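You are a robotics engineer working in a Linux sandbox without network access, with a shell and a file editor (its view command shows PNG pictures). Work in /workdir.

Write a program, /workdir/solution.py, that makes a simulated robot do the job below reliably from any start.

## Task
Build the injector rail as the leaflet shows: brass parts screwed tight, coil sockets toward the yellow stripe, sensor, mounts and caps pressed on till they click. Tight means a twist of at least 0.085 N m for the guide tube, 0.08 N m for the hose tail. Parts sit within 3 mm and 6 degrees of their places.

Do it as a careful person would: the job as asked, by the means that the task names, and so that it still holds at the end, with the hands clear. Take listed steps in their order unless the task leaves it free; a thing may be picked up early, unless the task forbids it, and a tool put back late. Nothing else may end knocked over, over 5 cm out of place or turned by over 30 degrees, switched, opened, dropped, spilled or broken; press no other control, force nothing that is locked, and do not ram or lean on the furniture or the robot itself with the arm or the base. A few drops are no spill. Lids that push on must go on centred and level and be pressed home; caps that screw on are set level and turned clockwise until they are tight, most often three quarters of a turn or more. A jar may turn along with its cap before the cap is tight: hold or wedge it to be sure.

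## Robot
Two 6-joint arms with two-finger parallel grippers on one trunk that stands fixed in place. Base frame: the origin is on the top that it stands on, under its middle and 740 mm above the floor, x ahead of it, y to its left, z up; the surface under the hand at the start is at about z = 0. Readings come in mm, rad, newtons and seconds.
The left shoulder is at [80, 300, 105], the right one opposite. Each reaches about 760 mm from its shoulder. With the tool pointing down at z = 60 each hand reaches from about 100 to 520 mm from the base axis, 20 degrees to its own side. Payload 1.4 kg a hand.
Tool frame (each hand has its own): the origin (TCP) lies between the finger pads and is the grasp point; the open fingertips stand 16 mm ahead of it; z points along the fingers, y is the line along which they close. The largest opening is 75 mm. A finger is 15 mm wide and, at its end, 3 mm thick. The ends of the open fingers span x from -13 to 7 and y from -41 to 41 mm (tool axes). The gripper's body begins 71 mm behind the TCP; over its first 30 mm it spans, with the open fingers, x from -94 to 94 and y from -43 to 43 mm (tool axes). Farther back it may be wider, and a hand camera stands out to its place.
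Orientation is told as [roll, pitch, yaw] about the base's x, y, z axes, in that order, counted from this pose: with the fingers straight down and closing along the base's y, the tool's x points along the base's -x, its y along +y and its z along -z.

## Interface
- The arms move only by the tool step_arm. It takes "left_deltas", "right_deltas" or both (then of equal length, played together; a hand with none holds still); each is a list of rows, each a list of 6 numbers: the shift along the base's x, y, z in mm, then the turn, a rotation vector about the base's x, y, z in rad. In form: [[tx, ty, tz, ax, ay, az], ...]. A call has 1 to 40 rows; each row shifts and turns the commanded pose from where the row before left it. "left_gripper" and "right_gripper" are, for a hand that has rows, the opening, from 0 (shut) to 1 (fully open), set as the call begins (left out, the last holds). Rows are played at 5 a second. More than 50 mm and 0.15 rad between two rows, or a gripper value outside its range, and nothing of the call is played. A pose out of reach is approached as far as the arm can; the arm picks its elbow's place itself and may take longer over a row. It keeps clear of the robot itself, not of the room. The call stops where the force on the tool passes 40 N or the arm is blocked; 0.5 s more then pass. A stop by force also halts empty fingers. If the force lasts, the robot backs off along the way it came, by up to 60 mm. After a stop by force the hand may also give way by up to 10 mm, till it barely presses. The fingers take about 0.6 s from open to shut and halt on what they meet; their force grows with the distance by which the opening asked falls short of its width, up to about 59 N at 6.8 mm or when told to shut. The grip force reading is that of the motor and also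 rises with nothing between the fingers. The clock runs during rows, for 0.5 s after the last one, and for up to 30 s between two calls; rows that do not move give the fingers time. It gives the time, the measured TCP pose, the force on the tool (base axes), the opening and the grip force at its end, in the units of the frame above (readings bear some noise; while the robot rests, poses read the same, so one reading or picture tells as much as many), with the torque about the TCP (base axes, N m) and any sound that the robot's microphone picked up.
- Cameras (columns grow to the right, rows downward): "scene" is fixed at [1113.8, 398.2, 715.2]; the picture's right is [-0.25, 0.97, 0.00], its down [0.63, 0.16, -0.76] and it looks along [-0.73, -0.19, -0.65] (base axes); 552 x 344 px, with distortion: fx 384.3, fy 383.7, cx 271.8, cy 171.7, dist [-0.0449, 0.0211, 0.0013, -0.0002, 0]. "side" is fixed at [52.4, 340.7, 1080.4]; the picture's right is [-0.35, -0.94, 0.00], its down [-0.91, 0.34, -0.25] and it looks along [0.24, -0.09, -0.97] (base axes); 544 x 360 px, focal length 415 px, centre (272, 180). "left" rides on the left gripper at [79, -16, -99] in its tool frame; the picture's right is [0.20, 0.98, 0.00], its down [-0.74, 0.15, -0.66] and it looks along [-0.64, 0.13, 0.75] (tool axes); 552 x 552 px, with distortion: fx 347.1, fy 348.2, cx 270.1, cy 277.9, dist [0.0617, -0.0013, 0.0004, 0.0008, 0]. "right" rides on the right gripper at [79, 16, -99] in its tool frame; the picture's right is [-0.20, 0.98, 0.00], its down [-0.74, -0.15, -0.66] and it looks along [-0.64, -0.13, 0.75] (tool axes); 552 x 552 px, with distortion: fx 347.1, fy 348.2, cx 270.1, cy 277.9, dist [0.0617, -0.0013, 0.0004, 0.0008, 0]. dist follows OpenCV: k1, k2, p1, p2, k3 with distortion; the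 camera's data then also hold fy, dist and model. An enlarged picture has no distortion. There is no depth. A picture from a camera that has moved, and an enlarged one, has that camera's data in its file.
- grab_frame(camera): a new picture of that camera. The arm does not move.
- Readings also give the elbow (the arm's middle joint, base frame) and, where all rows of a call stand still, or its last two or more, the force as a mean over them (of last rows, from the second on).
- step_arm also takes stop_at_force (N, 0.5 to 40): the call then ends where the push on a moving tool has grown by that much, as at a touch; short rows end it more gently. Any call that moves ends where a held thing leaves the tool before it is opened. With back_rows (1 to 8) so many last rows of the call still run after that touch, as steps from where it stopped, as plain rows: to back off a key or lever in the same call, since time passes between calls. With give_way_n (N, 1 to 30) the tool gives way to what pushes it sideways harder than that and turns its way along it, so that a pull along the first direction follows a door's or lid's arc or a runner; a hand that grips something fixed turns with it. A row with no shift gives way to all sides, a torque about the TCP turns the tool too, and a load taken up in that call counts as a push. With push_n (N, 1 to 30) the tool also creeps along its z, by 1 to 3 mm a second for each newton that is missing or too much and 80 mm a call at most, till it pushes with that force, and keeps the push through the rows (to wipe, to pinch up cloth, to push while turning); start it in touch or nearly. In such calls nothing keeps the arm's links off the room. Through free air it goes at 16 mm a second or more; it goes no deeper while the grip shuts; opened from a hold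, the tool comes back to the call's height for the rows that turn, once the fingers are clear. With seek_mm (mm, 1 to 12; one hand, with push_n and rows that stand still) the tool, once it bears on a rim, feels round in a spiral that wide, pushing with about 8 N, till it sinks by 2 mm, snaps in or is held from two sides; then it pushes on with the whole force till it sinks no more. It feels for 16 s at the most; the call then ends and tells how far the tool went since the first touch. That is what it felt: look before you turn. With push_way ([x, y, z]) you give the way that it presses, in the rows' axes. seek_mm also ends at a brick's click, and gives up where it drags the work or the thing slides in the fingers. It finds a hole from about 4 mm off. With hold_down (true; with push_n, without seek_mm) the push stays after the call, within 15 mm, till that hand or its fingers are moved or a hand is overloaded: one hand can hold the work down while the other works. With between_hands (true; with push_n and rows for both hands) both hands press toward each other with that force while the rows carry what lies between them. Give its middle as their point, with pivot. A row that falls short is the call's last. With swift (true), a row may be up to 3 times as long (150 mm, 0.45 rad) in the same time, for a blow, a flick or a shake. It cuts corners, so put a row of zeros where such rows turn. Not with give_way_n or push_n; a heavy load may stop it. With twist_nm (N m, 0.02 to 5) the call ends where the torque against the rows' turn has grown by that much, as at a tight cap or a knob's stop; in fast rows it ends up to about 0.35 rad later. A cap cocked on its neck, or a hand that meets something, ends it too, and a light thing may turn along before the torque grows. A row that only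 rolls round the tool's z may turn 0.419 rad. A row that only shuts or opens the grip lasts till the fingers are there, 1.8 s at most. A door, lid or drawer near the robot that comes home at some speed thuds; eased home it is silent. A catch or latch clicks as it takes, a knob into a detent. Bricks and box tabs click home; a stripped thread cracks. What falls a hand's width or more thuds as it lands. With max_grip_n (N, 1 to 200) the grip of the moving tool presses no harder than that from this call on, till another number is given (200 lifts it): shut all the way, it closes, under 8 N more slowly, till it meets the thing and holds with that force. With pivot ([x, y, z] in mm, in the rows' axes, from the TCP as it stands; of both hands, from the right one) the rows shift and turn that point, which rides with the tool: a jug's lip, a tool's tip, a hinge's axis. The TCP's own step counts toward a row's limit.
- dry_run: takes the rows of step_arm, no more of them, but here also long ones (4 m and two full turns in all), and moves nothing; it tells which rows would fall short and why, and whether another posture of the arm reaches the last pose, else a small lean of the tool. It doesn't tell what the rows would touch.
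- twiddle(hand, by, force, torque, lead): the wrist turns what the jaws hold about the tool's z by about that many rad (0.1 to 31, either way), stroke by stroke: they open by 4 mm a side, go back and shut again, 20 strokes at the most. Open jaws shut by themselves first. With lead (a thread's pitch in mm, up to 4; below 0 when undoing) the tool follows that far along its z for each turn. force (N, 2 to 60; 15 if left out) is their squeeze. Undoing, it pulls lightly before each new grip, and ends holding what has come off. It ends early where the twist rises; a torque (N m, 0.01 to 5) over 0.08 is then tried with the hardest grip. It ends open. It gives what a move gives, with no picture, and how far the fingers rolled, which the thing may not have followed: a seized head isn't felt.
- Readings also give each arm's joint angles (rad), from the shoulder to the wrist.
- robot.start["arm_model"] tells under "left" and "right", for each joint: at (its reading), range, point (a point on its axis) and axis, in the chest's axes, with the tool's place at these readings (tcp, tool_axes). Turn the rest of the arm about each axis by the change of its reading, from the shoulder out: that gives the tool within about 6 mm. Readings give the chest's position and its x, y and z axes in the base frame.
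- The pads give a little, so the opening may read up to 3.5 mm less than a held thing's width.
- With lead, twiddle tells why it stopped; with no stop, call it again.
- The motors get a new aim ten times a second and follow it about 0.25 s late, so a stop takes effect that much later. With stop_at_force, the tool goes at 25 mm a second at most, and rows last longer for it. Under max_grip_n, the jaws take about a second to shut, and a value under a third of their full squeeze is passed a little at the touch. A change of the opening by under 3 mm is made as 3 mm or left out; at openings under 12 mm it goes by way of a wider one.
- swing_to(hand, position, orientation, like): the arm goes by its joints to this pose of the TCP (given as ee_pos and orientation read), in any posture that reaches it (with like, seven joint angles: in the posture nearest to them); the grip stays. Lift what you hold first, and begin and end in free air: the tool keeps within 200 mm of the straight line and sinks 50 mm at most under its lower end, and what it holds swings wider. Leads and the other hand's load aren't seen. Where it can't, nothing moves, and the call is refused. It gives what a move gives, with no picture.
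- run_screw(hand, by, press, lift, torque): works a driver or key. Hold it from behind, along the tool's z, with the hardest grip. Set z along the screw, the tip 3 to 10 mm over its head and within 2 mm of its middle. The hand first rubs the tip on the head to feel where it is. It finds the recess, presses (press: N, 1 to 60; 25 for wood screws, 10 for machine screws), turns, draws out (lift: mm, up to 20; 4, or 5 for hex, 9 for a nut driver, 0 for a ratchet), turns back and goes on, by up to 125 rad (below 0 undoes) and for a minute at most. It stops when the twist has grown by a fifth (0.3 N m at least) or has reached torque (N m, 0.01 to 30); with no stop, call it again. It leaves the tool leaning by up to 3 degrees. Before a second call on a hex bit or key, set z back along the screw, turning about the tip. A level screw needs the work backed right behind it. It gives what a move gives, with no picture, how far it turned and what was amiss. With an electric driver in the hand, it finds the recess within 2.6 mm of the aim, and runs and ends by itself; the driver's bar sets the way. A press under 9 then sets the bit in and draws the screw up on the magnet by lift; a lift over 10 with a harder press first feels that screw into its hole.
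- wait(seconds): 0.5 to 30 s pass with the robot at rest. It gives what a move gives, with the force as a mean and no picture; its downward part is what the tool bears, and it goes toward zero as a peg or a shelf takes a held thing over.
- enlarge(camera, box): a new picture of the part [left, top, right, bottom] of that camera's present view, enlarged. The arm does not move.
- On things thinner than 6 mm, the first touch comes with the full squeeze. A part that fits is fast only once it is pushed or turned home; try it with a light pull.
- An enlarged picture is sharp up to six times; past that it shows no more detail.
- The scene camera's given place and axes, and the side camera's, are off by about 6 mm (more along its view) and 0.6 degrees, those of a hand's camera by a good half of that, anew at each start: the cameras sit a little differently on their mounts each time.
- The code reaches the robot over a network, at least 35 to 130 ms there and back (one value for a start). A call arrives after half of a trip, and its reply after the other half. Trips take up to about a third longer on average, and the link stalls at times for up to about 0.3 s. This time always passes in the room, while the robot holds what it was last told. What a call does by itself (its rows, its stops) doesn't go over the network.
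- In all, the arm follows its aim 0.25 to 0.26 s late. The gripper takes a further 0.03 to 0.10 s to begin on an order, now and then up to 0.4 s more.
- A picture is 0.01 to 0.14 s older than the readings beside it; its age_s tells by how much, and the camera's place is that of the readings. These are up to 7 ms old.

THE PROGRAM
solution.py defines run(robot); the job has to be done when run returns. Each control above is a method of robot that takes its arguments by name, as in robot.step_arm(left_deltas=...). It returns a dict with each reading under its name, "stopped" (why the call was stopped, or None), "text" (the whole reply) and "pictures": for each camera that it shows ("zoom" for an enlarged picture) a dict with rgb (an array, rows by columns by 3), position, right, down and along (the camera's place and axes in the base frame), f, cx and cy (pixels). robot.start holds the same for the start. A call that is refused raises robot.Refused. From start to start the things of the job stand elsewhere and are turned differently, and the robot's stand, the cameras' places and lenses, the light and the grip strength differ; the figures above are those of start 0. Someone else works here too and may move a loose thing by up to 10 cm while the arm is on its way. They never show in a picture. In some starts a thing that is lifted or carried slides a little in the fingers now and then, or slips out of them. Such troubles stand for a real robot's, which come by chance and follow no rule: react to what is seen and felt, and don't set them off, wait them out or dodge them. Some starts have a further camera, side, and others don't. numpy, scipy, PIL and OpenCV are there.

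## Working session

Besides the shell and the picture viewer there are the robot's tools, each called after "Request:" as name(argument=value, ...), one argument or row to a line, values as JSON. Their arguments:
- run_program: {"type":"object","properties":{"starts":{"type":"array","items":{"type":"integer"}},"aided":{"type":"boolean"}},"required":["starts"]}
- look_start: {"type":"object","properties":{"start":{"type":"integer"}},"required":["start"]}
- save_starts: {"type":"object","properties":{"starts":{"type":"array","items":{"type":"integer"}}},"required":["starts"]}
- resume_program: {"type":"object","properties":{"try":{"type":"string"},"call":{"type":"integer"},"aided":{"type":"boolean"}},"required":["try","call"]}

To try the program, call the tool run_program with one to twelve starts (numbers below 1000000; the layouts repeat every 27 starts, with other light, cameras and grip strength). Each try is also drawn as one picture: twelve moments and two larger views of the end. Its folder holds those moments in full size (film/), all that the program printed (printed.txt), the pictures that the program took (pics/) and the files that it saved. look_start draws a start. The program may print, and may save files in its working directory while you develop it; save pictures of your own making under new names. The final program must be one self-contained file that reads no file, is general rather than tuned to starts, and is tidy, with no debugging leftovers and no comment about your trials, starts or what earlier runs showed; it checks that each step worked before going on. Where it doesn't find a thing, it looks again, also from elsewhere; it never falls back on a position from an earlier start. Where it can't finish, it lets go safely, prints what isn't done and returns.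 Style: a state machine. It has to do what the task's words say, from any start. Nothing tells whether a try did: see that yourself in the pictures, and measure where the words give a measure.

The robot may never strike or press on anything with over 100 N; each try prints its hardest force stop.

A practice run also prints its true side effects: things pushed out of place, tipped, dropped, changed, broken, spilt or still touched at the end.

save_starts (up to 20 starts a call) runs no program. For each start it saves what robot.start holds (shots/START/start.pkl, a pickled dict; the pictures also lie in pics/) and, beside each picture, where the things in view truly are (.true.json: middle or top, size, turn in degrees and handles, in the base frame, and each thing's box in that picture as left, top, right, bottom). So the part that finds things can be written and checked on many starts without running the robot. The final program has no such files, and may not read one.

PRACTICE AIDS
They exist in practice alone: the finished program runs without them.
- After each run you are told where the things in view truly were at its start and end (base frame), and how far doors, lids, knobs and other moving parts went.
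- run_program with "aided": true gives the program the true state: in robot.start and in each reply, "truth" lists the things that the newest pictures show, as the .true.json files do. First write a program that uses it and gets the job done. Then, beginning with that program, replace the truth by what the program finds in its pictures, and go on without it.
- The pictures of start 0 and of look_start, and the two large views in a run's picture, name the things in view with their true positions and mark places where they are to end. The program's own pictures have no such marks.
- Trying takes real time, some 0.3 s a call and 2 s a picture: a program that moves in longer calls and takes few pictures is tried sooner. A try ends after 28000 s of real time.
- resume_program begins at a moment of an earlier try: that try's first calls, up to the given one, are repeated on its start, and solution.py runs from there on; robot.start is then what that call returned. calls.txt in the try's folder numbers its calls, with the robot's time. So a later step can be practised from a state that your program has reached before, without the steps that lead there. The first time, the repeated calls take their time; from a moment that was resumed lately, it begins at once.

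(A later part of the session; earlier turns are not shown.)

```bash
cd /workdir && cat src/g_bench.py src/i_eyes.py src/b_parts.py
```

```text
# --------------------------------------------------------------------- bench

BENCH_HALF_WIDTH, BENCH_DEPTH = 520.0, (-350.0, 450.0)
FLOORS = {"brass": 0.1, "blue": 0.12, "green": 0.1, "orange": 0.04, "black": 0.25, "steel": 0.012}
LEAST_SCORE = {"brass": 0.4, "blue": 0.4, "green": 0.35, "orange": 0.35, "black": 0.45, "steel": 0.3}


class Bench:
    """What is known to be where, in the rail's frame."""

    def __init__(self, calibration, arms):
        self.calibration, self.arms = calibration, arms
        self.slots, self.parts, self.leaflet = assembly(), [], None
        self.failed_poses, self.barred_poses, self.dismissed, self.fallen = [], [], [], set()

    def is_barred(self, T):
        return any(likeness(T, other) > 0.7 for other in self.barred_poses)

    def fitted(self, without=()):
        return [(slot.kind.model, slot.seen) for slot in self.slots if slot.filled and slot not in without]

    def fixtures(self, without=()):
        return [(RAIL, np.eye(4)), (HOLDER, np.eye(4)), *self.fitted(without)]

    def robot_blocks(self):
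        stand = self.calibration.stand()
        uprights = MAST + [(*arm_base(hand)[:2], 48, 140) for hand in HANDS]
        return [block(stand, (x, x), (y, y), (0, top), radius) for x, y, radius, top in uprights]

    def parked_balls(self, arm):
        q = park_posture(arm.hand)
        balls = np.concatenate([link_balls(q, arm.hand), [(*apply(forward(q, arm.hand), (-20, 0, -70)), 110)]])
        return np.column_stack([apply(arm.base, balls[:, :3]), balls[:, 3]])

    def tall_blocks(self, arm):
        """The robot with its other arm parked, the leaflet and the neighbours' benches."""
        blocks = self.robot_blocks()
        for other in self.arms:
            if other is not arm:
                blocks += [pillar(x, y, r, z + r, z - r) for x, y, z, r in self.parked_balls(other)]
        if self.leaflet is None:
            blocks.append(block(np.eye(4), (170, 500), (-330, 330), (0, 280)))
        else:
            blocks.append(block(self.leaflet @ pose(ry(28 * DEG)), (2, 18), (-214, 214), (0, 305)))
            blocks.append(block(self.leaflet, (90, 200), (-150, 150), (0, 160)))
        for side in (1, -1):
            beyond = sorted((side * BENCH_HALF_WIDTH, side * 1200))
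            blocks += [block(np.eye(4), (-150, 0), beyond, (0, 90)), block(np.eye(4), (0, 500), beyond, (0, 290))]
        return blocks

    def blocks(self, arm, without=()):
        things = self.fixtures(without) + [(part.kind.model, part.pose) for part in self.parts if part not in without]
        return self.tall_blocks(arm) + [b for model, T in things for b in blocks_of(model, T)]

    def prepare(self, view):
        """Gives a view its camera's pose, and marks where it shows the open table."""
        view.camera = self.calibration.camera(view)
        things = [(RAIL, np.eye(4)), *self.fitted()] + ([] if self.leaflet is None else [(LEAFLET, self.leaflet)])
        solids = [apply(T, corners) for model, T in things for corners in model.corners]
        for T, half, radius in self.robot_blocks():
            solids.append(apply(inv(T), rod("", radius, -half[2], half[2], sides=12)[1]))
        view.open = view.valid & ~view.cover(solids, inv(view.camera), round(view.f / 170))
        return view

    def find_leaflet(self, views):
        self.leaflet = None
        place = Plan([self.prepare(view) for view in views]).leaflet()
        if place is not None:
            steps = itertools.product(range(-8, 17, 3), range(-48, 49, 3), np.arange(-3, 4, 1.5) * DEG)
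            self.leaflet = max((place @ flat(*step) for step in steps), key=lambda T: leaflet_fit(views, T)) @ shift(-4)

    def guises(self, paint):
        """The kinds and stances in which loose parts of some paint may still be found."""
        return [(kind, stance) for kind in KINDS for stance in kind.stances
                if kind.paint == paint and (stance not in kind.rare or kind in self.fallen)
                and any(slot.kind is kind and not slot.filled for slot in self.slots)]

    def within_reach(self, point):
        behind_leaflet = self.leaflet is not None and abs(apply(inv(self.leaflet), point) - (260, 0, 0)).max() < 215
        return (abs(point[1]) < BENCH_HALF_WIDTH - 15 and BENCH_DEPTH[0] < point[0] < BENCH_DEPTH[1] and not behind_leaflet
                and apply(inv(self.calibration.stand()), point)[0] > -50
                and min(norm(point - arm.shoulder) for arm in self.arms) < 820)

    def lookouts(self):
        """Places all over the bench, so that close views of them show all of it."""
        points = np.array([(x, y, 10.0) for x in range(-260, 401, 150) for y in range(-425, 426, 170)])
        room = distances(self.tall_blocks(self.arms[0]), points)
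        return [point for point in points[room > 10] if self.within_reach(point)]

    def detect(self, views):
        """The parts that some views show."""
        plan, found = Plan(views), []
        for paint, floor in FLOORS.items():
            points = [np.array([x, y, 0.0]) for x, y in plan.peaks(paint, floor)] if self.guises(paint) else []
            points = [point for point in points if self.within_reach(point) and not (
                paint in ("steel", "black") and distances(blocks_of(HOLDER, np.eye(4)), point[None])[0] < 5)]
            free = (point for point in points
                    if all(norm(part.centre[:2] - point[:2]) > part.kind.radius + 11 for part in found))
            for point in itertools.islice(free, 45):
                part = identify(views, point, self.guises(paint))
                if part and part.score > LEAST_SCORE[paint] and not any(overlap(part, other) for other in found):
                    found.append(part)
        return found

    def update(self, views):
        """Takes in what some views show: parts that have come, moved or gone. Nearer views count for more."""
        found = self.detect(views)
        for known in list(self.parts):
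            guises = [guise for guise in self.guises(known.kind.paint) if guise[0] is known.kind]
            if not guises:
                self.forget(known)
            elif not any(part.kind is known.kind and overlap(known, part) for part in found):
                again = identify(views, known.place[:3, 3], guises)
                if again and again.score < 0.45 * known.score and again.seen_from < known.seen_from + 130:
                    self.forget(known)
        for part in found:
            if all(part.seen_from < known.seen_from + 130 if part.kind is known.kind else part.score > known.score
                   for known in self.parts if overlap(known, part)):
                self.enter(part)

    def enter(self, part):
        """Notes a part in place of those that were thought to be there."""
        mistakes = sum(other.kind is part.kind and norm(other.centre - part.centre) < 16 for other in self.dismissed)
        part.setbacks = max(part.setbacks, 2 * mistakes)
        for known in self.parts:
            if overlap(known, part):
                self.forget(known)
                part.setbacks = max(part.setbacks, known.setbacks * (known.kind is part.kind))
        self.parts.append(part)

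    def forget(self, part):
        self.parts = [other for other in self.parts if other is not part]

    def free_spots(self, arms, toward, without):
        """A few places on the table with room around them, in easy reach of some arms, the best first."""
        points = np.array([(x, y, 2.0) for x in range(-240, 241, 20) for y in range(-420, 421, 20)])
        plates = [block(arm.base @ shift(*arm_base(arm.hand)[:2]), (-40, 40), (-105, 105), (0, 4)) for arm in self.arms]
        room = distances(self.blocks(arms[0], without), points)
        score = np.minimum(room, 85) - np.linalg.norm(points[:, :2] - toward[:2], axis=1) / 14
        score -= np.maximum(150 - distances(self.tall_blocks(arms[0]), points + 140 * UP), 0) * 0.5
        score[(room < 35) | (distances(plates, points) < 30)] = -np.inf
        for arm in arms:
            reach = np.linalg.norm(points[:, :2] - arm.shoulder[:2], axis=1)
            score -= np.maximum(np.abs(reach - 310) - 70, 0) * 0.7
        spots = []
        while len(spots) < 7 and score.max() > -100:
            spots.append(points[score.argmax(), :2])
            score[np.linalg.norm(points[:, :2] - spots[-1], axis=1) < 75] = -np.inf
        return spots


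def overlap(a, b):
    """Whether two parts would stand in each other's room."""
    if norm(a.centre[:2] - b.centre[:2]) > 55:
        return False
    a, b = sorted((a, b), key=lambda part: part.kind.length)
    room = distances(blocks_of(b.kind.model, b.pose), np.array([(*a.centre[:2], b.centre[2])]))[0]
    return room < a.kind.radius + (3 if a.kind is PLUNGER and b.kind is not PLUNGER else -3)


# ------------------------------------------------------------------- looking

BLANKET = block(np.eye(4), (-900, 900), (-900, 900), (0, 30))
SURVEY_SWINGS = {"left": np.arange(-1.0, 1.9, 0.4), "right": np.arange(1.0, -1.1, -0.4)}
HELD_SPREAD = spread((1.0, 0.5, 0.8), (0.7, 1.5, 1.0))
SLIPPED_SPREAD = spread((4.0, 0.7, 5.0), (1.0, 12.0, 2.0))


def survey_posture(hand, swing):
    return np.array([swing, -0.1, 1.45, 1.45, -0.45 * SIDE[hand], 1.57 * SIDE[hand]])


def park_posture(hand):
    return np.array([0.5 * SIDE[hand], -0.6, 1.9, 1.45, 0, 0])


class Eyes:
    """Takes the hand cameras where they can see, and measures things in their pictures."""

    def __init__(self, bench):
        self.bench, self.calibration = bench, bench.calibration

    def try_travel(self, arm, q, width=None, load=()):
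        space = Space(arm, self.bench.blocks(arm) + [BLANKET], max(arm.width, width or 0), load)
        route = None if q is None else space.route(arm.q, q)
        if route:
            arm.parked = False
            arm.follow(route, width)
        return bool(route)

    def travel(self, arm, q, width=None, load=()):
        if not self.try_travel(arm, q, width, load):
            raise Trouble("no clear way for the arm")

    def view(self, arm, picture, masked=True):
        view = View(picture, arm.hand, arm.read_q, arm.width, arm.table)
        if masked:
            view.hide_hand(self.calibration.mount(arm.hand), 4)
        view.camera = self.calibration.camera(view)
        return view

    def zoom(self, arm, point, span, masked=True):
        """An enlarged view of a ball around a point."""
        lens = arm.robot.start["pictures"][arm.hand]
        place = apply(inv(arm.pose @ self.calibration.mount(arm.hand)), point)
        size = np.array(lens["rgb"].shape[1::-1])
        half = int(np.clip(span * lens["f"] / place[2], size[0] / 11, size.min() / 2))
        centre = np.clip(place[:2] / place[2] * lens["f"] + [lens["cx"], lens["cy"]], half, size - half).astype(int)
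        return self.view(arm, arm.picture([int(x) for x in (*(centre - half), *(centre + half))]), masked)

    def look(self, arm, others=()):
        """A view of the bench, and the rail's fit in it if it shows. others: (model, pose) of more things."""
        view = self.view(arm, arm.picture())
        things = [(model, inv(view.camera) @ T) for model, T in [*self.bench.fitted(), *others]]
        fit = sight_rail(view, self.calibration, things)
        return self.bench.prepare(view), fit

    def viewpoints(self, arm, point, ranges):
        """Postures that show a point in the free half of the picture: (posture, angle from above, range)."""
        blocks, mount = self.bench.blocks(arm), self.calibration.mount(arm.hand)
        space, tall = Space(arm, blocks + [BLANKET], arm.width), self.bench.tall_blocks(arm)
        out = math.atan2(*(point - arm.shoulder)[1::-1])
        for tilt, lean, roll, distance in itertools.product((-20, -5, 10, 25, 40), (0, 22, -22, 44, -44),
                                                            (0, 35, -35, 70, -70, 105, -105), ranges):
            R = rz(out) @ ry(-tilt * DEG) @ rx(lean * DEG) @ rz(roll * DEG) @ DOWN
            ray = R @ mount[:3, :3] @ [0, -0.33, 0.944]
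            q = arm.solve(pose(R, point - ray * distance - R @ mount[:3, 3]), 0.08) if ray[2] < -0.5 else None
            sight = point - np.outer(np.arange(30, distance, 20), ray)
            if q is not None and distances(tall, sight).min() > 15 and space.room(q) > 18:
                yield q, math.acos(-ray[2]), distance

    def go_to_see(self, arm, point, used):
        """Takes the camera near a point, a little aslant from above, unlike the postures in a list; adds to that."""
        def cost(option):
            q, slant, distance = option
            sameness = sum(max(0.0, 1 - norm(q - other)) for other in used)
            return abs(slant - 32 * DEG) * 4 + distance / 120 + norm(q - arm.q) / 2 + sameness * 6
        for ranges in ((210, 270), (340, 420, 500)):
            for q, _, _ in sorted(self.viewpoints(arm, point, ranges), key=cost)[:3]:
                if self.try_travel(arm, q):
                    used.append(q)
                    return True
        return False

    def survey(self, arm):
        """Views of the table all around an arm, from high up."""
        shots, swings = [], SURVEY_SWINGS[arm.hand]
        for swing in swings if abs(arm.q[0] - swings[0]) < abs(arm.q[0] - swings[-1]) else swings[::-1]:
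            q = survey_posture(arm.hand, swing)
            if not self.calibration.x.any():
                arm.parked = False
                arm.follow([arm.q, q], 0)
            elif not self.try_travel(arm, q, 0):
                continue
            shots.append((arm.picture(), arm.read_q, arm.width))
        shots = shots or [(arm.picture(), arm.read_q, arm.width)]
        if arm.table is None:
            arm.table = table_colour([picture for picture, _, _ in shots])
        views = [View(picture, arm.hand, q, width, arm.table) for picture, q, width in shots]
        for view in views:
            view.hide_hand(self.calibration.mount(arm.hand), 6)
        return views

    def calibrate(self, arm, count=9):
        """Looks at the rail from postures that differ much, and from others if it shows too seldom. Gives the views."""
        views, fits = [], 0
        for end, ranges in ((70, (200, 290, 380)), (30, (290, 380)), (10, (250, 330, 420))):
            options = [q for y in (-end, end) for q, _, _ in self.viewpoints(arm, np.array([0, y, 20]), ranges)]
            chosen = [arm.q]
            while options and len(chosen) <= count:
                chosen.append(max(options, key=lambda q: min(norm((q - c) * [1, 1, 1, 1, 1, 0.6]) for c in chosen)))
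            todo = chosen[1:]
            while todo:
                q = todo.pop(int(np.argmin([norm(q - arm.q) for q in todo])))
                if self.try_travel(arm, q):
                    view, fit = self.look(arm)
                    views.append(view)
                    fits += fit is not None
            arm.calibrated = fits >= 4
            if arm.calibrated:
                break
        return views

    def loose_part(self, arm, part):
        """Looks closely at where a part should be, and notes what is there. Gives that if it is of the same kind."""
        view = self.zoom(arm, part.centre, 52)
        others = [(model, inv(view.camera) @ T) for model, T in self.bench.fixtures()]
        found = recognise(view, part, self.bench.guises(part.kind.paint), others)
        self.bench.forget(part)
        if found:
            found.setbacks = part.setbacks
            self.bench.enter(found)
        return found if found and found.kind is part.kind else None

    def held_part(self, arm, kind, held, view=None):
        """Measures a part's pose in the tool's frame, from where it should be; None if it isn't seen there."""
        if view is None:
            view = self.zoom(arm, apply(arm.pose @ held, (0, 0, kind.length / 2)), 36, masked=False)
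        view.valid, to_camera, A = view.inside, inv(self.calibration.mount(arm.hand)), adjoint(inv(held))
        hand = [(Model([("unsure", corners) for corners in hand_solids(grip_width(kind, held))], spacing=500), to_camera)]
        fits = [Fit(view, kind.model, to_camera @ held, A @ covariance @ A.T, reach * view.f / 130, hand)
                for covariance, reach in ((HELD_SPREAD, 2.0), (SLIPPED_SPREAD, 7.0))]
        fit = fits[1] if fits[1].support > fits[0].support + 0.08 else fits[0]
        return inv(to_camera) @ fit.pose if fit.support > 0.35 else None

    def seated_part(self, arm, slot):
        """Measures the pose of the part in a slot from where the hand is; None if it isn't seen there."""
        view, rail = self.look(arm)
        camera = view.camera if rail is None else inv(rail.pose)
        if slot.kind in (COIL, PLUNGER):
            view = self.zoom(arm, apply(slot.pose, (0, 0, 15)), 45)
        things = [(model, inv(camera) @ T) for model, T in self.bench.fixtures([slot])]
        yaws = range(0, 60, 12) if slot.fastening == "screw" else range(-24, 25, 12) if slot.kind is COIL else [0]
        reach = view.f / norm(slot.pose[:3, 3] - camera[:3, 3])
        guesses = [inv(camera) @ slot.pose @ pose(rz(yaw * DEG), (0, 0, z)) for z in range(0, 12, 2) for yaw in yaws]
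        fits = [Fit(view, slot.kind.model, T, spread((0.6, 0.6, 2), (2, 2, 8)), 2 * reach, things)
                for T in sorted(guesses, key=lambda T: agreement(view, slot.kind.model, T, things))[-3:]]
        fit = max(fits, key=lambda fit: fit.support)
        return camera @ fit.pose if fit.support > 0.45 and fit.length > 12 else None


def nut(z0, z1):
    """The brass parts' hexagon, with a flat toward +x."""
    paint, points = rod("brass", 13.3, z0, z1, sides=6)
    return paint, np.array(points) @ rz(30 * DEG).T


LYING = ("lying", "rolled")


class Kind:
    """A sort of part. Its frame has the origin in its foot and z along its axis.

    radius and body: the radius and the ends of the section that the fingers take; grips: the best heights on it;
    stances: how it can rest, with the tilt of its axis; rare: the stances that it has only after a fall;
    roll: how far it is rolled to one side or the other when lying; gloss: faces that may mirror the lamps.
    """

    def __init__(self, name, paint, solids, radius, body, grips, stances, rare=(), roll=0, gloss=()):
        self.name, self.paint, self.model = name, paint, Model(solids)
        self.looks = [self.model, Model([*solids, *gloss])] if gloss else [self.model]
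        self.radius, self.body, self.grips, self.rare = radius, body, grips, rare
        self.length, self.skin = self.model.points[:, 2].max(), self.model.samples[:, :3]
        self.stances = {}
        for stance, tilt in stances.items():
            T = pose(ry(tilt * DEG) @ rz({"lying": roll, "rolled": -roll}.get(stance, 0) * DEG))
            self.stances[stance] = self.resting(T @ shift(z=-self.length / 2))

    def resting(self, T):
        """A pose moved up or down until the part touches the table."""
        return shift(z=-apply(T, self.model.points)[:, 2].min()) @ T


PLUNGER = Kind("plunger", "steel",
               [lathe("steel", [(2.4, 6), (25, 6), (25.8, 5.2)]), rod("red", 5.9, 0, 2.4), hole("shine", 5.2, 25.8)],
               6, (0, 25.8), (19, 22), {"upright": 0, "lying": 90, "inverted": 180})
TUBE = Kind("guide tube", "brass",
            [nut(0, 11.8), lathe("brass", [(11.8, 8.5), (38.8, 8.5), (40.2, 7.1)]),
             lathe("brass", [(40.2, 3.5), (47.2, 3.5), (48, 2.7)])],
            8.5, (11.8, 39.5), (30, 33), {"lying": 97.3, "upright": 0})
TAIL = Kind("hose tail", "brass", [nut(0, 14.3), lathe("brass", [(14.3, 5.3), (22, 6.3), (33, 6.3), (40, 5)])],
            6.3, (14.3, 39), (29, 32), {"lying": 104, "upright": 0})
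SENSOR = Kind("sensor", "green",
              [lathe("brass", [(0, 3.3), (0.7, 4), (10.8, 4)]), rod("green", 9, 10.8, 29.3),
               rod("black", 6.5, 29.3, 37)],
              9, (10.8, 29.3), (22,), {"lying": 90, "inverted": 180, "upright": 0}, rare=("upright",))
MOUNT = Kind("mount", "blue",
             [lathe("blue", [(0, 10), (14, 10), (15, 9)]), rod("steel", 8.9, 15, 15.8), rod("steel", 2.4, 15.8, 25)],
             10, (0, 15.8), (11, 14), {"lying": 90, "upright": 0})
COIL = Kind("coil", "orange",
            [rod("steel", 15, 0, 1.6), rod("orange", 14.9, 1.6, 25.2), rod("steel", 15, 25.2, 26.8),
             hole("orange", 8.7, 0), hole("orange", 8.7, 26.8), box("black", (12, 27), (-7.8, 7.8), (10.2, 23))],
            15, (0, 26.8), (20, 23), {"upright": 0, "lying": 90, "rolled": 90, "inverted": 180},
            rare=("lying", "rolled", "inverted"), roll=74)
CAP = Kind("cap", "black", [lathe("black", [(0, 11.5), (14, 11.5), (15, 10.5)])],
           11.5, (0, 15), (11.5, 14), {"upright": 0, "lying": 90, "inverted": 180},
           rare=("lying", "inverted"), gloss=[hole("shine", 10.5, 15), hole("shine", 11.4, 0)])
KINDS = (PLUNGER, TUBE, TAIL, SENSOR, MOUNT, COIL, CAP)


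class Slot:
    """A part's place on the rail, with the height of its foot when home, set on loosely, and meeting its seat."""

    def __init__(self, kind, x, y, home, rest, entry, fastening=None, needs=None):
        self.kind, self.rest, self.entry, self.fastening, self.needs = kind, rest, entry, fastening, needs
        self.pose = self.seen = pose(rz(math.pi), (x, y, home))
        self.filled = self.fast = self.done = False
        self.effort = self.misses = self.searches = self.presses = self.firm_presses = 0
        self.viewpoints, self.unseen, self.worked_by = [], [], []


def assembly():
    """The slots, in the leaflet's order."""
    plungers = [Slot(PLUNGER, SEAT_X, y, 38, 38, 45) for y in SEAT_YS]
    tubes = [Slot(TUBE, SEAT_X, y, 38, 42, 64, "screw", under) for y, under in zip(SEAT_YS, plungers)]
    fittings = [Slot(MOUNT, PEG_X, y, 26, 27.5, 34, "press") for y in (-END_Y, END_Y)]
    fittings += [Slot(SENSOR, SEAT_X, -END_Y, 40, 42, 50, "press"), Slot(TAIL, SEAT_X, END_Y, 38, 42, 45, "screw")]
    coils = [Slot(COIL, SEAT_X, y, 50, 50, 86, None, under) for y, under in zip(SEAT_YS, tubes)]
    caps = [Slot(CAP, SEAT_X, y, 78, 79.5, 86, "press", under) for y, under in zip(SEAT_YS, coils)]
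    return plungers + tubes + fittings + coils + caps
```

```bash
cd /workdir && cat dev/hooks.py dev/nudge.py dev/lg.sh; cat src/e_room.py
```

```text
# ---- development hooks
import time as _time, traceback as _tb, pickle as _pk, os as _os
np.set_printoptions(precision=1,suppress=True,linewidth=200)
_LOG=open('log.txt','w');_T=[0.0];_J=[];_N=[0]
def _log(*a): print('%6.1f'%_T[0],*a,file=_LOG,flush=True)
_print=print
def print(*a,**k):
    if 'file' in k: return _print(*a,**k)
    if isinstance(a[-1],Exception) and not isinstance(a[-1],Trouble): _log('PRINT BUG',_tb.format_exc()[-900:])
    _log('PRINT',*a,'w%.1f'%_J[0].arm.width if _J else '')
def _shot(view,fit,text,size=276):
    im=np.clip(view.rgb,0,255).astype('u1');k=1
    P=[]
    if fit is not None and hasattr(fit,'outline'):
        U=view.pixels(apply(fit.pose,fit.outline.points));lo,hi=U.min(0),U.max(0);c=(lo+hi)/2;h=max(60,(hi-lo).max()*.75);h=min(h,276);c=np.clip(c,h,552-h)
        k=size/2/h;im=cv2.warpAffine(im,np.float32([[k,0,-(c[0]-h)*k],[0,k,-(c[1]-h)*k]]),(size,size),flags=cv2.INTER_LINEAR)
        for u,e,st in zip((U-c+h)*k,fit.miss,fit.strength): cv2.circle(im,tuple(np.int32(u+.5)),1,(0,255,0) if abs(e)<max(1,view.f/500) and st>.3 else (255,0,0) if st>.3 else (255,0,255),-1)
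    else: im=cv2.resize(im,(size,size),interpolation=cv2.INTER_AREA)
    t='%d %s'%(_T[0],text);cv2.putText(im,t,(3,13),0,.42,(0,0,0),3);cv2.putText(im,t,(3,13),0,.42,(255,255,0),1)
    _os.makedirs('shots',exist_ok=True);cv2.imwrite('shot_%03d_%d_%s.jpg'%(_N[0],_T[0],text.split()[0]),im[...,::-1]);_N[0]+=1
_FITS=[];_fi=Fit.__init__
def _fit(self,view,model,*a,**k):
    _fi(self,view,model,*a,**k);self.view=view;self.model=model;_FITS.append(self);del _FITS[:-40]
Fit.__init__=_fit
def _wrap(cls,name,after):
    f=getattr(cls,name)
    def g(self,*a,**k):
        _FITS.clear();r=f(self,*a,**k);after(self,r,*a,**k);return r
    setattr(cls,name,g)
def _best(): return max(_FITS,key=lambda f:f.support)
def _ang(T): return 'p%s ax%s'%(T[:3,3],T[:3,2]*57.3)
def _lp(self,r,arm,part,*a):
    f=min(_FITS,key=lambda f:abs(f.support-r.score)) if r else _best();_dump('loose',self.bench,[f.view],(KINDS.index(part.kind),part.stance,part.place))
    _shot(f.view,f,'loose %.2f'%f.support);_log('  loose',part.kind.name,part.stance,part.centre,'sup %.2f'%f.support,r and (r.stance+' d%s z%.1f dyaw %.0f'%((r.centre-part.centre),r.place[2,3],wrap(heading(r.place)-heading(part.place))/DEG)))
_wrap(Eyes,'loose_part',_lp)
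def _hp(self,r,arm,kind,held,view=None,*a,**k):
    f=_best();_shot(f.view,f,'held %.2f'%f.support);_log('  held',['%.2f'%x.support for x in _FITS],'w%.1f'%arm.width,'was',_ang(held),'now',None if r is None else _ang(r))
_wrap(Eyes,'held_part',_hp)
def _sp(self,r,arm,slot,*a,**k):
    f=max([f for f in _FITS if f.model is slot.kind.model],key=lambda f:f.support);_shot(f.view,f,'seated %.2f'%f.support)
    D=None if r is None else inv(slot.pose)@r
    _dump('seated',self.bench,list({id(x.view):x.view for x in _FITS}.values()),(self.bench.slots.index(slot),r))
    _log('  seated',slot.kind.name,'NONE' if r is None else _ang(D)+' yaw %.1f'%(heading(D)/DEG),'sup %.2f len %d'%(f.support,f.length),*_truth(arm.robot.job))
_wrap(Eyes,'seated_part',_sp)
def _lk(self,r,*a,**k):
    f=r[1] or (_FITS[0] if _FITS else None)
    _log('  look','no rail' if f is None else '%s sup %.2f len %d sur %.1f'%('REJ' if not r[1] else 'ok' if len(_FITS)==1 else 'WIDE' if f is _FITS[1] else 'WEAK',f.support,f.length,f.surprise))
_wrap(Eyes,'look',_lk)
_vi=View.__init__
def _view(self,picture,hand,q,width,table):
    _vi(self,picture,hand,q,width,table);self.raw=(picture,hand,q,width,table)
View.__init__=_view
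def _dump(tag,bench,views,extra=None):
    V=[({**v.raw[0],'rgb':cv2.imencode('.jpg',v.raw[0]['rgb'],[1,96,cv2.IMWRITE_JPEG_SAMPLING_FACTOR,cv2.IMWRITE_JPEG_SAMPLING_FACTOR_444])[1]},*v.raw[1:]) for v in views]
    _pk.dump(dict(views=V,x=bench.calibration.x,P=bench.calibration.P,stated=bench.calibration.stated,leaflet=bench.leaflet,slots=[(s.filled,s.seen) for s in bench.slots],parts=[(KINDS.index(p.kind),p.stance,p.place,p.score,p.seen_from) for p in bench.parts],extra=extra,truth=bench.arms[0].robot.last.get('truth')),open('d_%04d_%s.pkl'%(_T[0],tag),'wb'))
def _up(self,r,views):
    _dump('update%d'%len(views),self,views)
    if len(views)>1: _log('  parts',*['%s/%s(%d,%d)%d'%(p.kind.name[:3],p.stance[0],*p.centre[:2],p.score*100) for p in self.parts])
    else: _shot(views[0],None,'inspect')
_wrap(Bench,'update',_up)
def _nm(self,r):
    _log('  plan',self.kind.name,self.part.stance,self.part.centre,'score %.2f'%self.part.score,r and '%s%s cost %.1f tilt %.0f%s open %d -> %s'%(r.arm.hand,' daring'*self.daring,r.cost,r.tilt/DEG,'',r.opening,'slot' if r.into else (r.result.stance,r.result.centre)))
_wrap(Planner,'next_move',_nm)
def _am(self,r,move,held): _log('  amend',r and 'cost %.1f tilt %.0f -> %s'%(r.cost,r.tilt/DEG,'slot' if r.into else (r.result.stance,r.result.centre)))
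_wrap(Planner,'amend',_am)
def _nu(self,r): _log('  nudge',r and '%s tip%s ax%s way%s'%(r[0].hand,apply(r[1],(0,0,16))-self.part.place[:3,3],r[1][:3,2]*10,r[2]))
_wrap(Planner,'nudge',_nu)
def _bd(self,r,q,force): _log('  bear',force,'F',np.array(self.reading[self.hand+'_contact_force'])@rz(q[0]),'moved',(read_pose(self.reading,self.hand)-forward(q,self.hand))[:3,3]@rz(q[0]),'w%.1f'%self.width,r or '','CLICK'*self.snapped)
_wrap(Arm,'bear_down',_bd)
_gr=Arm.grip
def _grip(self,width):
    if width and _J and _J[0].slot and _J[0].slot.fastening=='screw' and _J[0].held is None: _log('  twist %.2f'%self.reading[self.hand+'_torque'][2])
    _gr(self,width)
Arm.grip=_grip
def _st(self,r,*a,**k): _log('  settle %.1f'%r)
_wrap(Arm,'settle',_st)
def _stk(self,r,*a,**k): _log('  stroke %.2f of %.2f'%(r[0],a[1]),r[1],self.arm.pose[:3,3]-self.over(a[0],a[2])[:3,3])
_wrap(Job,'stroke',_stk)
_sl=Arm.slide
def _slide(self,T,*a,**k):
    _sl(self,T,*a,**k);d=self.pose[:3,3]-T[:3,3]
    if norm(d)>4: _log('  slide off',d)
Arm.slide=_slide
class _Robot:
    def __init__(self,robot): self._r=robot;self.last={};self.start=robot.start;self.Refused=robot.Refused;self.n=0;self.job=None
    def __getattr__(self,name):
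        f=getattr(self._r,name)
        def g(**k):
            r=f(**k);self.n+=1;self.last=r if 'truth' in r else getattr(self,'last',{});_T[0]=r.get('t',_T[0]);j=self.job
            special={a:b for a,b in k.items() if a in('push_n','seek_mm','stop_at_force','twist_nm','by','torque','force','give_way_n')}
            if name!='dry_run' and (special or r.get('stopped') or 'heard' in r['text'] or 'out of reach' in r['text']):
                h=j.arm.hand;extra=[l for l in r['text'].split('\n') if not l.startswith(('t:','left_','right_','chest','left joints allow','right joints allow','truth'))]
                _log('  #%d'%self.n,name,special,'F',np.array(r[h+'_contact_force']),'M',np.array(r[h+'_torque'])*100,'w',r[h+'_gripper_width'],'tcp',np.array(r[h+'_ee_pos']),'|',' '.join(extra)[:200])
            return r
        return g
def _truth(job,near=None,r=14):
    L=job.arm.robot.last.get('truth') or [];out=[]
    near=job.slot.pose[:3,3] if near is None else near
    for t in L:
        c=apply(job.calibration.stand(),t['centre'])
        if norm((c-near)[:2])<r: out.append('%s z%s yaw%s tilt%s'%(t['name'],t.get('foot_top_z'),t.get('yaw'),t.get('tilt')))
    return out
_run=run
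def run(robot):
    robot=_Robot(robot);job=robot.job=Job(robot);_setup(job);_J.append(job)
    for name,f in list(vars(Job).items()):
        if name in _STATES:
            def g(self,f=f,name=name):
                _log(name.upper(),'#%d'%robot.n,self.slot and '%s %d'%(self.slot.kind.name,self.slot.pose[1,3]) if name in('find','check') else '')
                r=f(self)
                if name in('align','insert') and self.held is not None: _log('  foot',self.foot()-self.slot.pose[:3,3],'ax',(self.offset@self.arm.pose@self.held)[:2,2]*57.3)
                return r
            setattr(Job,name,g)
    try: job.run()
    except Exception: _log(_tb.format_exc());_print('CRASH',_tb.format_exc()[-300:])
    _print('t %d'%_T[0],''.join('.#'[s.done] for s in job.bench.slots),'effort %d'%sum(s.effort for s in job.bench.slots),'cpu %d'%_time.process_time())
_STATES={'start','approach','find','plan','pick','set_down','align','insert','screw','let_go','check','put_back','back_off','comb','press','search','review','finish','turn_coil','draw_nearer','reach_behind','make_way'}
def _setup(job): pass

# ---- far part practice: the real flow, but only for the parts at given places
_FAR={3:[(PLUNGER,(33,-343))],7:[(SENSOR,(-249,-170))]}
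def _practice(job):
    B=job.bench;state=job.start
    while state!=job.choose_slot: state=state()
    lay=3 if job.arms[0].shoulder[0]>200 else 7
    for kind,xy in _FAR[lay]:
        job.slot=next(s for s in B.slots if s.kind is kind);job.inspect(np.array([*xy,10.]))
        others=[p.centre for p in B.parts if p.kind is kind and norm(p.centre[:2]-xy)>30 and p.score>.45];state=job.find
        while state not in(job.align,job.finish) and job.slot.effort<55:
            for p in B.parts:
                if p.kind is kind and (any(norm(p.centre-c)<20 for c in others) or p.centre[0]<-60 or p.centre[1]>0): p.setbacks=9
            try: state=state()
            except Exception as e: print('T',e);job.put_back();job.back_off();state=job.find
        _print(kind.name,state.__name__,'effort',job.slot.effort,'t',_T[0])
def _setup(job):
    if 'truth' in job.robot.start: job.run=lambda:_practice(job)
#!/bin/bash
# lg.sh RUN S T0 T1 [filter-out regex]
awk -v a=$3 -v b=$4 '$1+0>=a && $1+0<=b' runs/$1_start$2/log.txt | grep -Ev "${5:-settle|look ok|slide off}" | tr -s ' ' | cut -c1-${W:-190}
# ----------------------------------------------------------------- obstacles

def block(T, x, y, z, radius=0.0):
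    """An obstacle: a box in the frame T, grown sideways by a radius."""
    low, high = np.array([x, y, z], float).T
    return inv(T @ pose(p=(low + high) / 2)), (high - low) / 2, radius


def pillar(x, y, radius, top, bottom=0.0):
    return block(np.eye(4), (x, x), (y, y), (bottom, top), radius)


def blocks_of(model, T):
    """Obstacles that stand for a model's solids."""
    blocks = []
    for corners, centre, half in zip(model.corners, model.centres, (np.ptp(c, axis=0) / 2 for c in model.corners)):
        if half[2] > 0.5:
            radius = half[:2].max() if len(corners) > 8 else 0.0
            half = half * [0, 0, 1] if radius else half
            blocks.append(block(T, *zip(centre - half, centre + half), radius))
    return blocks


def distances(blocks, points):
    """Each point's distance from the nearest of some obstacles."""
    if not blocks:
        return np.full(len(points), np.inf)
    T, half, radius = (np.array(column) for column in zip(*blocks))
    d = np.abs(points @ T[:, :3, :3].transpose(0, 2, 1) + T[:, None, :3, 3]) - half[:, None]
    side = (np.hypot(np.maximum(d[..., 0], 0), np.maximum(d[..., 1], 0))
            + np.minimum(np.maximum(d[..., 0], d[..., 1]), 0) - radius[:, None])
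    outside = np.hypot(np.maximum(side, 0), np.maximum(d[..., 2], 0))
    return (outside + np.minimum(np.maximum(side, d[..., 2]), 0)).min(0)


def finger_balls():
    sections = [(16, -4.8, 2.5, 2), (9, -11, 3.4, 3), (2, -17.5, 4.3, 3), (-5, -24, 5.1, 4), (-12, -30, 6, 4),
                (-22, -39, 10, 4), (-32, -48, 14, 4), (-43, -66, 18, 5), (-49, -88, 21, 6), (-64, -93, 22, 6)]
    return np.array([(x, y, z, 0) for z, back, thick, n in sections
                     for x in np.linspace(back, 4.8, n) for y in (0, thick)])


FINGER_BALLS = finger_balls()
PALM_BALLS = np.array([(x, y, -68, 12) for x in np.linspace(-82, -6, 4) for y in np.linspace(-37, 37, 4)]
                      + [(-44, 0, z, 32) for z in (-100, -135, -166)] + [(-80, 0, -92, 18)]
                      + [(-10, 0, -112, 12)])
CAMERA_BALLS = np.array([(80, -16, -102, 17), (84, -17, -116, 21),
                         (10, -7, -113, 11), (30, -10, -113, 11), (50, -13, -113, 11)])


def tool_balls(hand, width):
    """Balls (x, y, z, radius) that stand for the hand, in the tool frame."""
    finger = FINGER_BALLS + [0, width / 2, 0, 0]
    return np.concatenate([finger, finger * [1, -1, 1, 1], PALM_BALLS, CAMERA_BALLS * [1, SIDE[hand], 1, 1]])


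def link_balls(q, hand):
    """Balls that stand for the arm between the shoulder and the hand."""
    shoulder, elbow, pitch, yaw = (np.array(p) for p in skeleton(q, hand)[0])
    motor = yaw - 55 * rz(q[0]) @ ry(q[1] + q[2] + q[3])[:, 0]
    centres = [*np.linspace(shoulder, elbow, 6)[1:], *np.linspace(elbow, pitch, 6)[1:], motor]
    return np.column_stack([centres, [40] * 5 + [45] * 4 + [40, 36]])


def load_balls(kind, held):
    """Balls that stand for a part at a pose in the tool frame."""
    model = kind.model
    radii = [max(np.ptp(corners, axis=0)) / 2 for corners in model.corners]
    return np.column_stack([apply(held, model.centres), radii])


GUARD_BALLS = np.array([(-3, 15, -12, 19), (-8, -14, 0, 20), (-35, -2, -66, 48), (-54, -2, -136, 48), (81, -17, -118, 32),
                        (-6, 32, -68, 21), (-6, -26, -63, 25), (-78, 38, -61, 13), (-78, -34, -66, 20)], float)
MAST = [(0, 0, 30, 1200), (0, 0, 55, 45)]
MAST_BLOCKS = [pillar(*upright) for upright in MAST]


def guard_room(q, hand):
    """How far the arm is from where the robot stops it to spare its foot, its upper link or the mast."""
    joints, T = skeleton(q, hand)
    points, foot = apply(T, GUARD_BALLS[:, :3] * [1, SIDE[hand], 1]), arm_base(hand) + [6, 0, -61]
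    rooms = [(joints[3] - arm_base(hand)) @ rz(q[0])[:, 0] - 60]
    if q[2] > 1.6:
        for a, b, radius in ((*np.array(joints[:2]), 42), (foot - [0, 74, 0], foot + [0, 74, 0], 31)):
            along = np.clip((points - a) @ (b - a) / norm(b - a) ** 2, 0, 1)
            rooms.append((np.linalg.norm(points - a - np.outer(along, b - a), axis=1) - GUARD_BALLS[:, 3]).min() - radius)
    if q[0] * SIDE[hand] < -0.8:
        links = link_balls(q, hand)
        rooms.append((distances(MAST_BLOCKS, points) - GUARD_BALLS[:, 3]).min() - 2)
        rooms.append((distances(MAST_BLOCKS, links[:, :3]) - links[:, 3]).min() - 24)
    return min(rooms)


class Space:
    """What one arm, with a given opening and load, has to keep clear of."""

    def __init__(self, arm, blocks, width, load=()):
        self.hand, self.base, self.to_read, self.blocks = arm.hand, arm.base, arm.to_read, blocks
        self.balls = np.concatenate([tool_balls(arm.hand, width), np.reshape(load, (-1, 4))])
        self.centres = np.array([inv(T)[:3, 3] for T, _, _ in blocks])
        self.radii = np.array([norm(half) + radius for _, half, radius in blocks])

    def near(self, point, reach):
        close = np.linalg.norm(self.centres - point, axis=1) < self.radii + reach
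        return [self.blocks[i] for i in np.flatnonzero(close)]

    def room(self, q, floor=None):
        """The least clearance in this posture, up to 40 mm. Where the table's height is given, the tips may touch it."""
        T, links = self.base @ forward(q, self.hand), link_balls(q, self.hand)
        links[:, :3] = apply(self.base, links[:, :3])
        points, radii = apply(T, self.balls[:, :3]), self.balls[:, 3]
        above = points[:, 2] - radii
        if floor is not None:
            above = above[self.balls[:, 2] < -20] - floor
        own = guard_room(self.to_read(q), self.hand) - 2
        hand = distances(self.near(apply(T, (-15, 0, -70)), 175), points) - radii
        arm = distances(self.near(links[7, :3], 260), links[3:, :3]) - links[3:, 3]
        return min(40.0, above.min(), hand.min(), arm.min(), own)

    def is_clear(self, route, margin, ends):
        """Whether a route keeps the margin; near the ends, given as (place, room), it needs no more than they have."""
        for a, b in zip(route, route[1:]):
            n = math.ceil(np.abs((b - a) * [500, 500, 450, 260, 190, 110]).sum() / 14) + 1
            for share in sorted(np.linspace(0, 1, n + 1), key=lambda s: abs(s - 0.5)):
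                q = a + (b - a) * share
                tcp = forward(q, self.hand)[:3, 3]
                if self.room(q) < min(margin, *(room + 0.25 * norm(tcp - place) for place, room in ends)):
                    return False
        return True

    def raised(self, q, height):
        """A posture like q with the hand that much higher, tilted outward where the wrist needs it."""
        T = forward(q, self.hand)
        for tilt in np.arange(0, 50, 7) * DEG:
            for back in (0, 0.6):
                R = rz(q[0]) @ ry(-tilt) @ rz(-q[0]) @ T[:3, :3]
                up = inverse(pose(R, T[:3, 3] + rz(q[0]) @ [-back * height, 0, height]), self.hand)
                if joint_room(up) > 0.04:
                    return up
        return q

    def arches(self, start, goal):
        """Routes from start to goal that go higher and higher."""
        yield [start, goal]
        low = [forward(q, self.hand)[2, 3] for q in (start, goal)]
        for level in (65, 90, 115, 140, 170, 210):
            a, b = (self.raised(q, max(0.0, level - z)) for q, z in zip((start, goal), low))
            yield [start, a, b, goal]
            yield [start, a, self.raised((a + b) / 2, 45), b, goal]
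        a, b = (self.raised(q, max(0.0, 130 - z)) for q, z in zip((start, goal), low))
        for high in ((-0.3, 1.65, 1.45), (-0.6, 1.8, 1.45)):
            folded = [np.array([q[0], *high, 0, q[5]]) for q in (start, goal)]
            yield [start, a, *folded, b, goal]
            yield [start, *folded, goal]

    def detour(self, start, goal, margin, ends):
        """A route through random postures, grown from both ends."""
        trees, random = ([[start]], [[goal]]), np.random.default_rng(0)
        for _ in range(400):
            tree = trees[random.integers(2)]
            q = np.clip(tree[random.integers(len(tree))][-1] + random.normal(0, 0.4, 6) * random.random(),
                        JOINT_LOW + 0.1, JOINT_HIGH - 0.1)
            if joint_room(q) > 0.05 and self.room(q) > margin:
                nearest = [min(tree, key=lambda branch: norm(branch[-1] - q)) for tree in trees]
                joined = [self.is_clear([branch[-1], q], margin, ends) for branch in nearest]
                if all(joined):
                    return nearest[0] + [q] + nearest[1][::-1]
                if any(joined):
                    trees[joined.index(True)].append(nearest[joined.index(True)] + [q])
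        return None

    def route(self, start, goal):
        """Postures that lead from start to goal, as low as the things between them allow; or None."""
        ends = [(forward(q, self.hand)[:3, 3], self.room(q) - 1.5) for q in (start, goal)]
        for margin in (16, 8):
            for route in self.arches(start, goal):
                if self.is_clear(route, margin, ends):
                    return route
        return self.detour(start, goal, 8, ends) or self.detour(start, goal, 3, ends)
```

```bash
cd /workdir && ls runs | tail -8; d=$(ls -d runs/036* | head -1); s=${d##*start}; W=170 dev/lg.sh 036 $s 100 700 'settle|look |slide off|#[0-9]+ step' | head -110
```

```text
031_start7
031_start84
032_start3
033_start3
034_start84
035_start84
036_start3
036_start30
 142.1 parts mou/l(99,-74)84 cap/u(88,135)84 cap/u(208,-240)78 plu/u(33,-346)70 hos/l(101,-191)87 gui/l(124,15)89 gui/l(192,194)87 gui/l(-72,94)81 gui/l(-66,251)90 mou/l(
 142.1 FIND #74 plunger -63
 153.5 loose plunger upright [ 33.2 -346.6 11.9] sup 0.91 upright d[7.8 7.4 0.7] z-0.3 dyaw -9
 153.5 PLAN #77 
 153.5 plan plunger upright [ 41. -339.3 12.6] score 0.91 None
 153.5 plan plunger upright [ 41. -339.3 12.6] score 0.91 None
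 153.5 REACH_BEHIND #77 
 153.5 nudge left tip[ 0. 0. 25.9] ax[-1.6 -9.4 -3. ] way[91.9 77.1 0. ]
 180.7 loose plunger upright [ 41. -339.3 12.6] sup 0.83 upright d[-8.6 -8.3 0. ] z-0.3 dyaw 7
 180.7 REACH_BEHIND #84 
 180.7 nudge None
 180.7 MAKE_WAY #84 
 180.7 REACH_BEHIND #84 
 180.7 nudge left tip[ 0. 0. 15.] ax[-1.4 -8.2 -5.6] way[17.4 98.5 0. ]
 187.1 loose cap upright [ 29.3 -283.3 7.5] sup 0.81 upright d[-6.1 -7.6 -1.2] z-1.2 dyaw -3
 187.1 REACH_BEHIND #87 
 187.1 nudge left tip[ 0. 0. 15.] ax[-4. -8. -4.4] way[94. 34.2 0. ]
 193.2 loose cap upright [ 23.2 -290.9 6.3] sup 0.88 upright d[ 1.1 -2.3 0.9] z-0.3 dyaw 6
 193.2 DRAW_NEARER #91 
 207.5 FIND #99 plunger -63
 210.4 loose plunger upright [ 32.4 -347.6 12.6] sup 0.81 upright d[-0.8 1. -1.2] z-1.5 dyaw 8
 210.4 PLAN #102 
 210.4 plan plunger upright [ 31.7 -346.6 11.4] score 0.81 None
 210.4 plan plunger upright [ 31.7 -346.6 11.4] score 0.81 None
 210.4 REACH_BEHIND #102 
 210.4 nudge right tip[ 0. 0. 25.9] ax[ 5.6 -7.5 -3.5] way[-6.9 39.4 0. ]
 226.9 loose plunger upright [ 31.7 -346.6 11.4] sup 0.18 None
 226.9 DRAW_NEARER #108 
 228.9 PRINT T something is in the way under the hand w0.0
 228.9 PUT_BACK #109 
 228.9 BACK_OFF #109 
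 230.3 FIND #110 plunger -63
 230.3 SEARCH #110 
 246.8 parts mou/l(99,-74)84 cap/u(88,135)84 gui/l(124,15)89 gui/l(-72,94)81 mou/l(-152,-72)75 cap/u(-99,16)89 hos/l(98,-193)91 cap/u(204,-238)77 cap/u(48,-278)77 gui/l(1
 246.8 FIND #122 plunger -63
 263.0 loose plunger upright [ 35.3 -343.1 12.9] sup 0.80 upright d[ 0.2 -4.4 -0.7] z-0.7 dyaw -0
 263.0 PLAN #125 
 263.0 plan plunger upright [ 35.5 -347.5 12.2] score 0.80 None
 263.0 plan plunger upright [ 35.5 -347.5 12.2] score 0.80 None
 263.0 REACH_BEHIND #125 
 263.0 nudge right tip[ 0. 0. 25.9] ax[ 5.5 -7.8 -3. ] way[ 6.9 39.4 0. ]
 272.2 loose plunger upright [ 35.5 -347.5 12.2] sup 0.34 None
 272.2 DRAW_NEARER #128 
 284.4 FIND #136 plunger -63
 286.9 loose plunger upright [ 42.5 -308.1 12.2] sup 0.60 lying d[ 5.5 -13.5 -4.9] z1.3 dyaw 68
 286.9 PLAN #139 
 286.9 plan plunger lying [ 48. -321.6 7.3] score 0.60 None
 286.9 plan plunger lying [ 48. -321.6 7.3] score 0.60 None
 286.9 REACH_BEHIND #139 
 286.9 nudge None
 286.9 MAKE_WAY #139 
 286.9 REACH_BEHIND #139 
 286.9 nudge right tip[ 16.8 -14.1 12. ] ax[ 3.8 -7.6 -5.3] way[-46. 38.6 0. ]
 307.1 loose cap upright [ 58.1 -271.7 7.5] sup 0.56 lying d[-2.3 4.5 4.8] z0.8 dyaw 59
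 307.1 REACH_BEHIND #144 
 307.1 nudge right tip[ 25.6 -21.5 15. ] ax[ 4.2 -8. -4.4] way[-46. 38.6 0. ]
 312.7 loose cap lying [ 55.8 -267.3 12.3] sup 0.95 upright d[-0.6 -4.2 0.2] z5.0 dyaw -66
 312.7 REACH_BEHIND #147 
 312.7 nudge right tip[ 11. -19. 12.] ax[ 3.5 -7.5 -5.6] way[-40. 69.3 0. ]
 319.6 loose cap upright [ 55.2 -271.4 12.5] sup 0.94 upright d[-0.4 4.7 0.3] z5.4 dyaw 7
 319.6 REACH_BEHIND #150 
 319.6 nudge right tip[ 22.5 -18.8 7. ] ax[ 3.8 -7.6 -5.3] way[-61.3 51.4 0. ]
 325.6 loose cap upright [ 54.8 -266.7 12.9] sup 0.98 upright d[3.8 2.8 2.6] z8.0 dyaw -5
 325.6 REACH_BEHIND #153 
 325.6 nudge right tip[ 11. -19. 12.] ax[ 4.1 -7.2 -5.6] way[-40. 69.3 0. ]
 333.2 loose cap upright [ 58.6 -263.9 15.5] sup 0.96 upright d[-3.4 -2.6 -0.9] z7.1 dyaw 6
 333.2 REACH_BEHIND #158 
 333.2 nudge right tip[ 22.5 -18.9 7. ] ax[ 3.8 -7.6 -5.3] way[-61.3 51.4 0. ]
 339.5 loose cap upright [ 55.2 -266.5 14.6] sup 0.97 upright d[3.1 2.5 1.5] z8.5 dyaw 1
 339.5 REACH_BEHIND #161 
 339.5 nudge right tip[ 22.5 -18.9 7. ] ax[ 3.8 -7.6 -5.3] way[-61.3 51.4 0. ]
 344.6 loose cap upright [ 58.2 -264. 16. ] sup 0.98 upright d[-0. -0.1 0.3] z8.9 dyaw -1
 344.6 DRAW_NEARER #163 
 357.9 FIND #171 plunger -63
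 363.8 loose plunger lying [ 48. -321.6 7.3] sup 0.75 lying d[-4. -3. 0.2] z1.5 dyaw 0
 363.8 PLAN #174 
 363.8 plan plunger lying [ 44. -324.5 7.5] score 0.75 None
 363.8 plan plunger lying [ 44. -324.5 7.5] score 0.75 None
 363.8 REACH_BEHIND #174 
 363.8 nudge None
 363.8 MAKE_WAY #174 
 363.8 REACH_BEHIND #174 
 363.8 nudge right tip[ 4.8 -27.1 3. ] ax[ 1.7 -6.2 -7.7] way[-6.9 39.4 0. ]
 383.5 loose cap upright [ 11.3 -224.9 7.5] sup 0.84 upright d[-1. 3.6 2.7] z2.7 dyaw -2
 383.5 REACH_BEHIND #178 
 383.5 nudge right tip[ 4.8 -27.1 3. ] ax[ 1.7 -6.2 -7.7] way[-6.9 39.4 0. ]
 392.2 loose cap upright [ 10.4 -221.4 10.2] sup 0.85 upright d[ 0.5 -1.4 -0. ] z2.7 dyaw 1
 392.2 DRAW_NEARER #183 
 404.2 FIND #191 plunger -63
 404.2 SEARCH #191 
 404.2 COMB #191 
 409.1 FIND #195 plunger -63
 413.4 loose plunger upright [ 97.8 -72.9 12.9] sup 0.17 None
 413.4 FIND #198 plunger -63
 417.4 loose plunger lying [ 39.5 -328.5 6. ] sup 0.72 lying d[5. 3.6 0.3] z0.3 dyaw -7
 417.4 PLAN #201 
 417.4 plan plunger lying [ 44.4 -324.9 6.3] score 0.72 None
 417.4 plan plunger lying [ 44.4 -324.9 6.3] score 0.72 None
 417.4 REACH_BEHIND #201 
 417.4 nudge None
 417.4 MAKE_WAY #201 
 417.4 REACH_BEHIND #201 
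 417.4 nudge left tip[ -6.6 -37.3 3. ] ax[-1.1 -6.3 -7.7] way[13.9 78.8 0. ]
 439.1 loose hose tail lying [ 99.5 -193.3 9.8] sup 0.79 lying d[ 0.4 1.2 -0.6] z-0.6 dyaw 5
 439.1 DRAW_NEARER #206 
 453.1 FIND #214 plunger -63
 456.4 loose plunger lying [ 44.4 -324.9 6.3] sup 0.59 lying d[-5.9 -3.6 -0.2] z0.1 dyaw 0
 456.4 PLAN #217 
 456.4 plan plunger lying [ 38.5 -328.5 6.1] score 0.59 None
 456.4 plan plunger lying [ 38.5 -328.5 6.1] score 0.59 None
```

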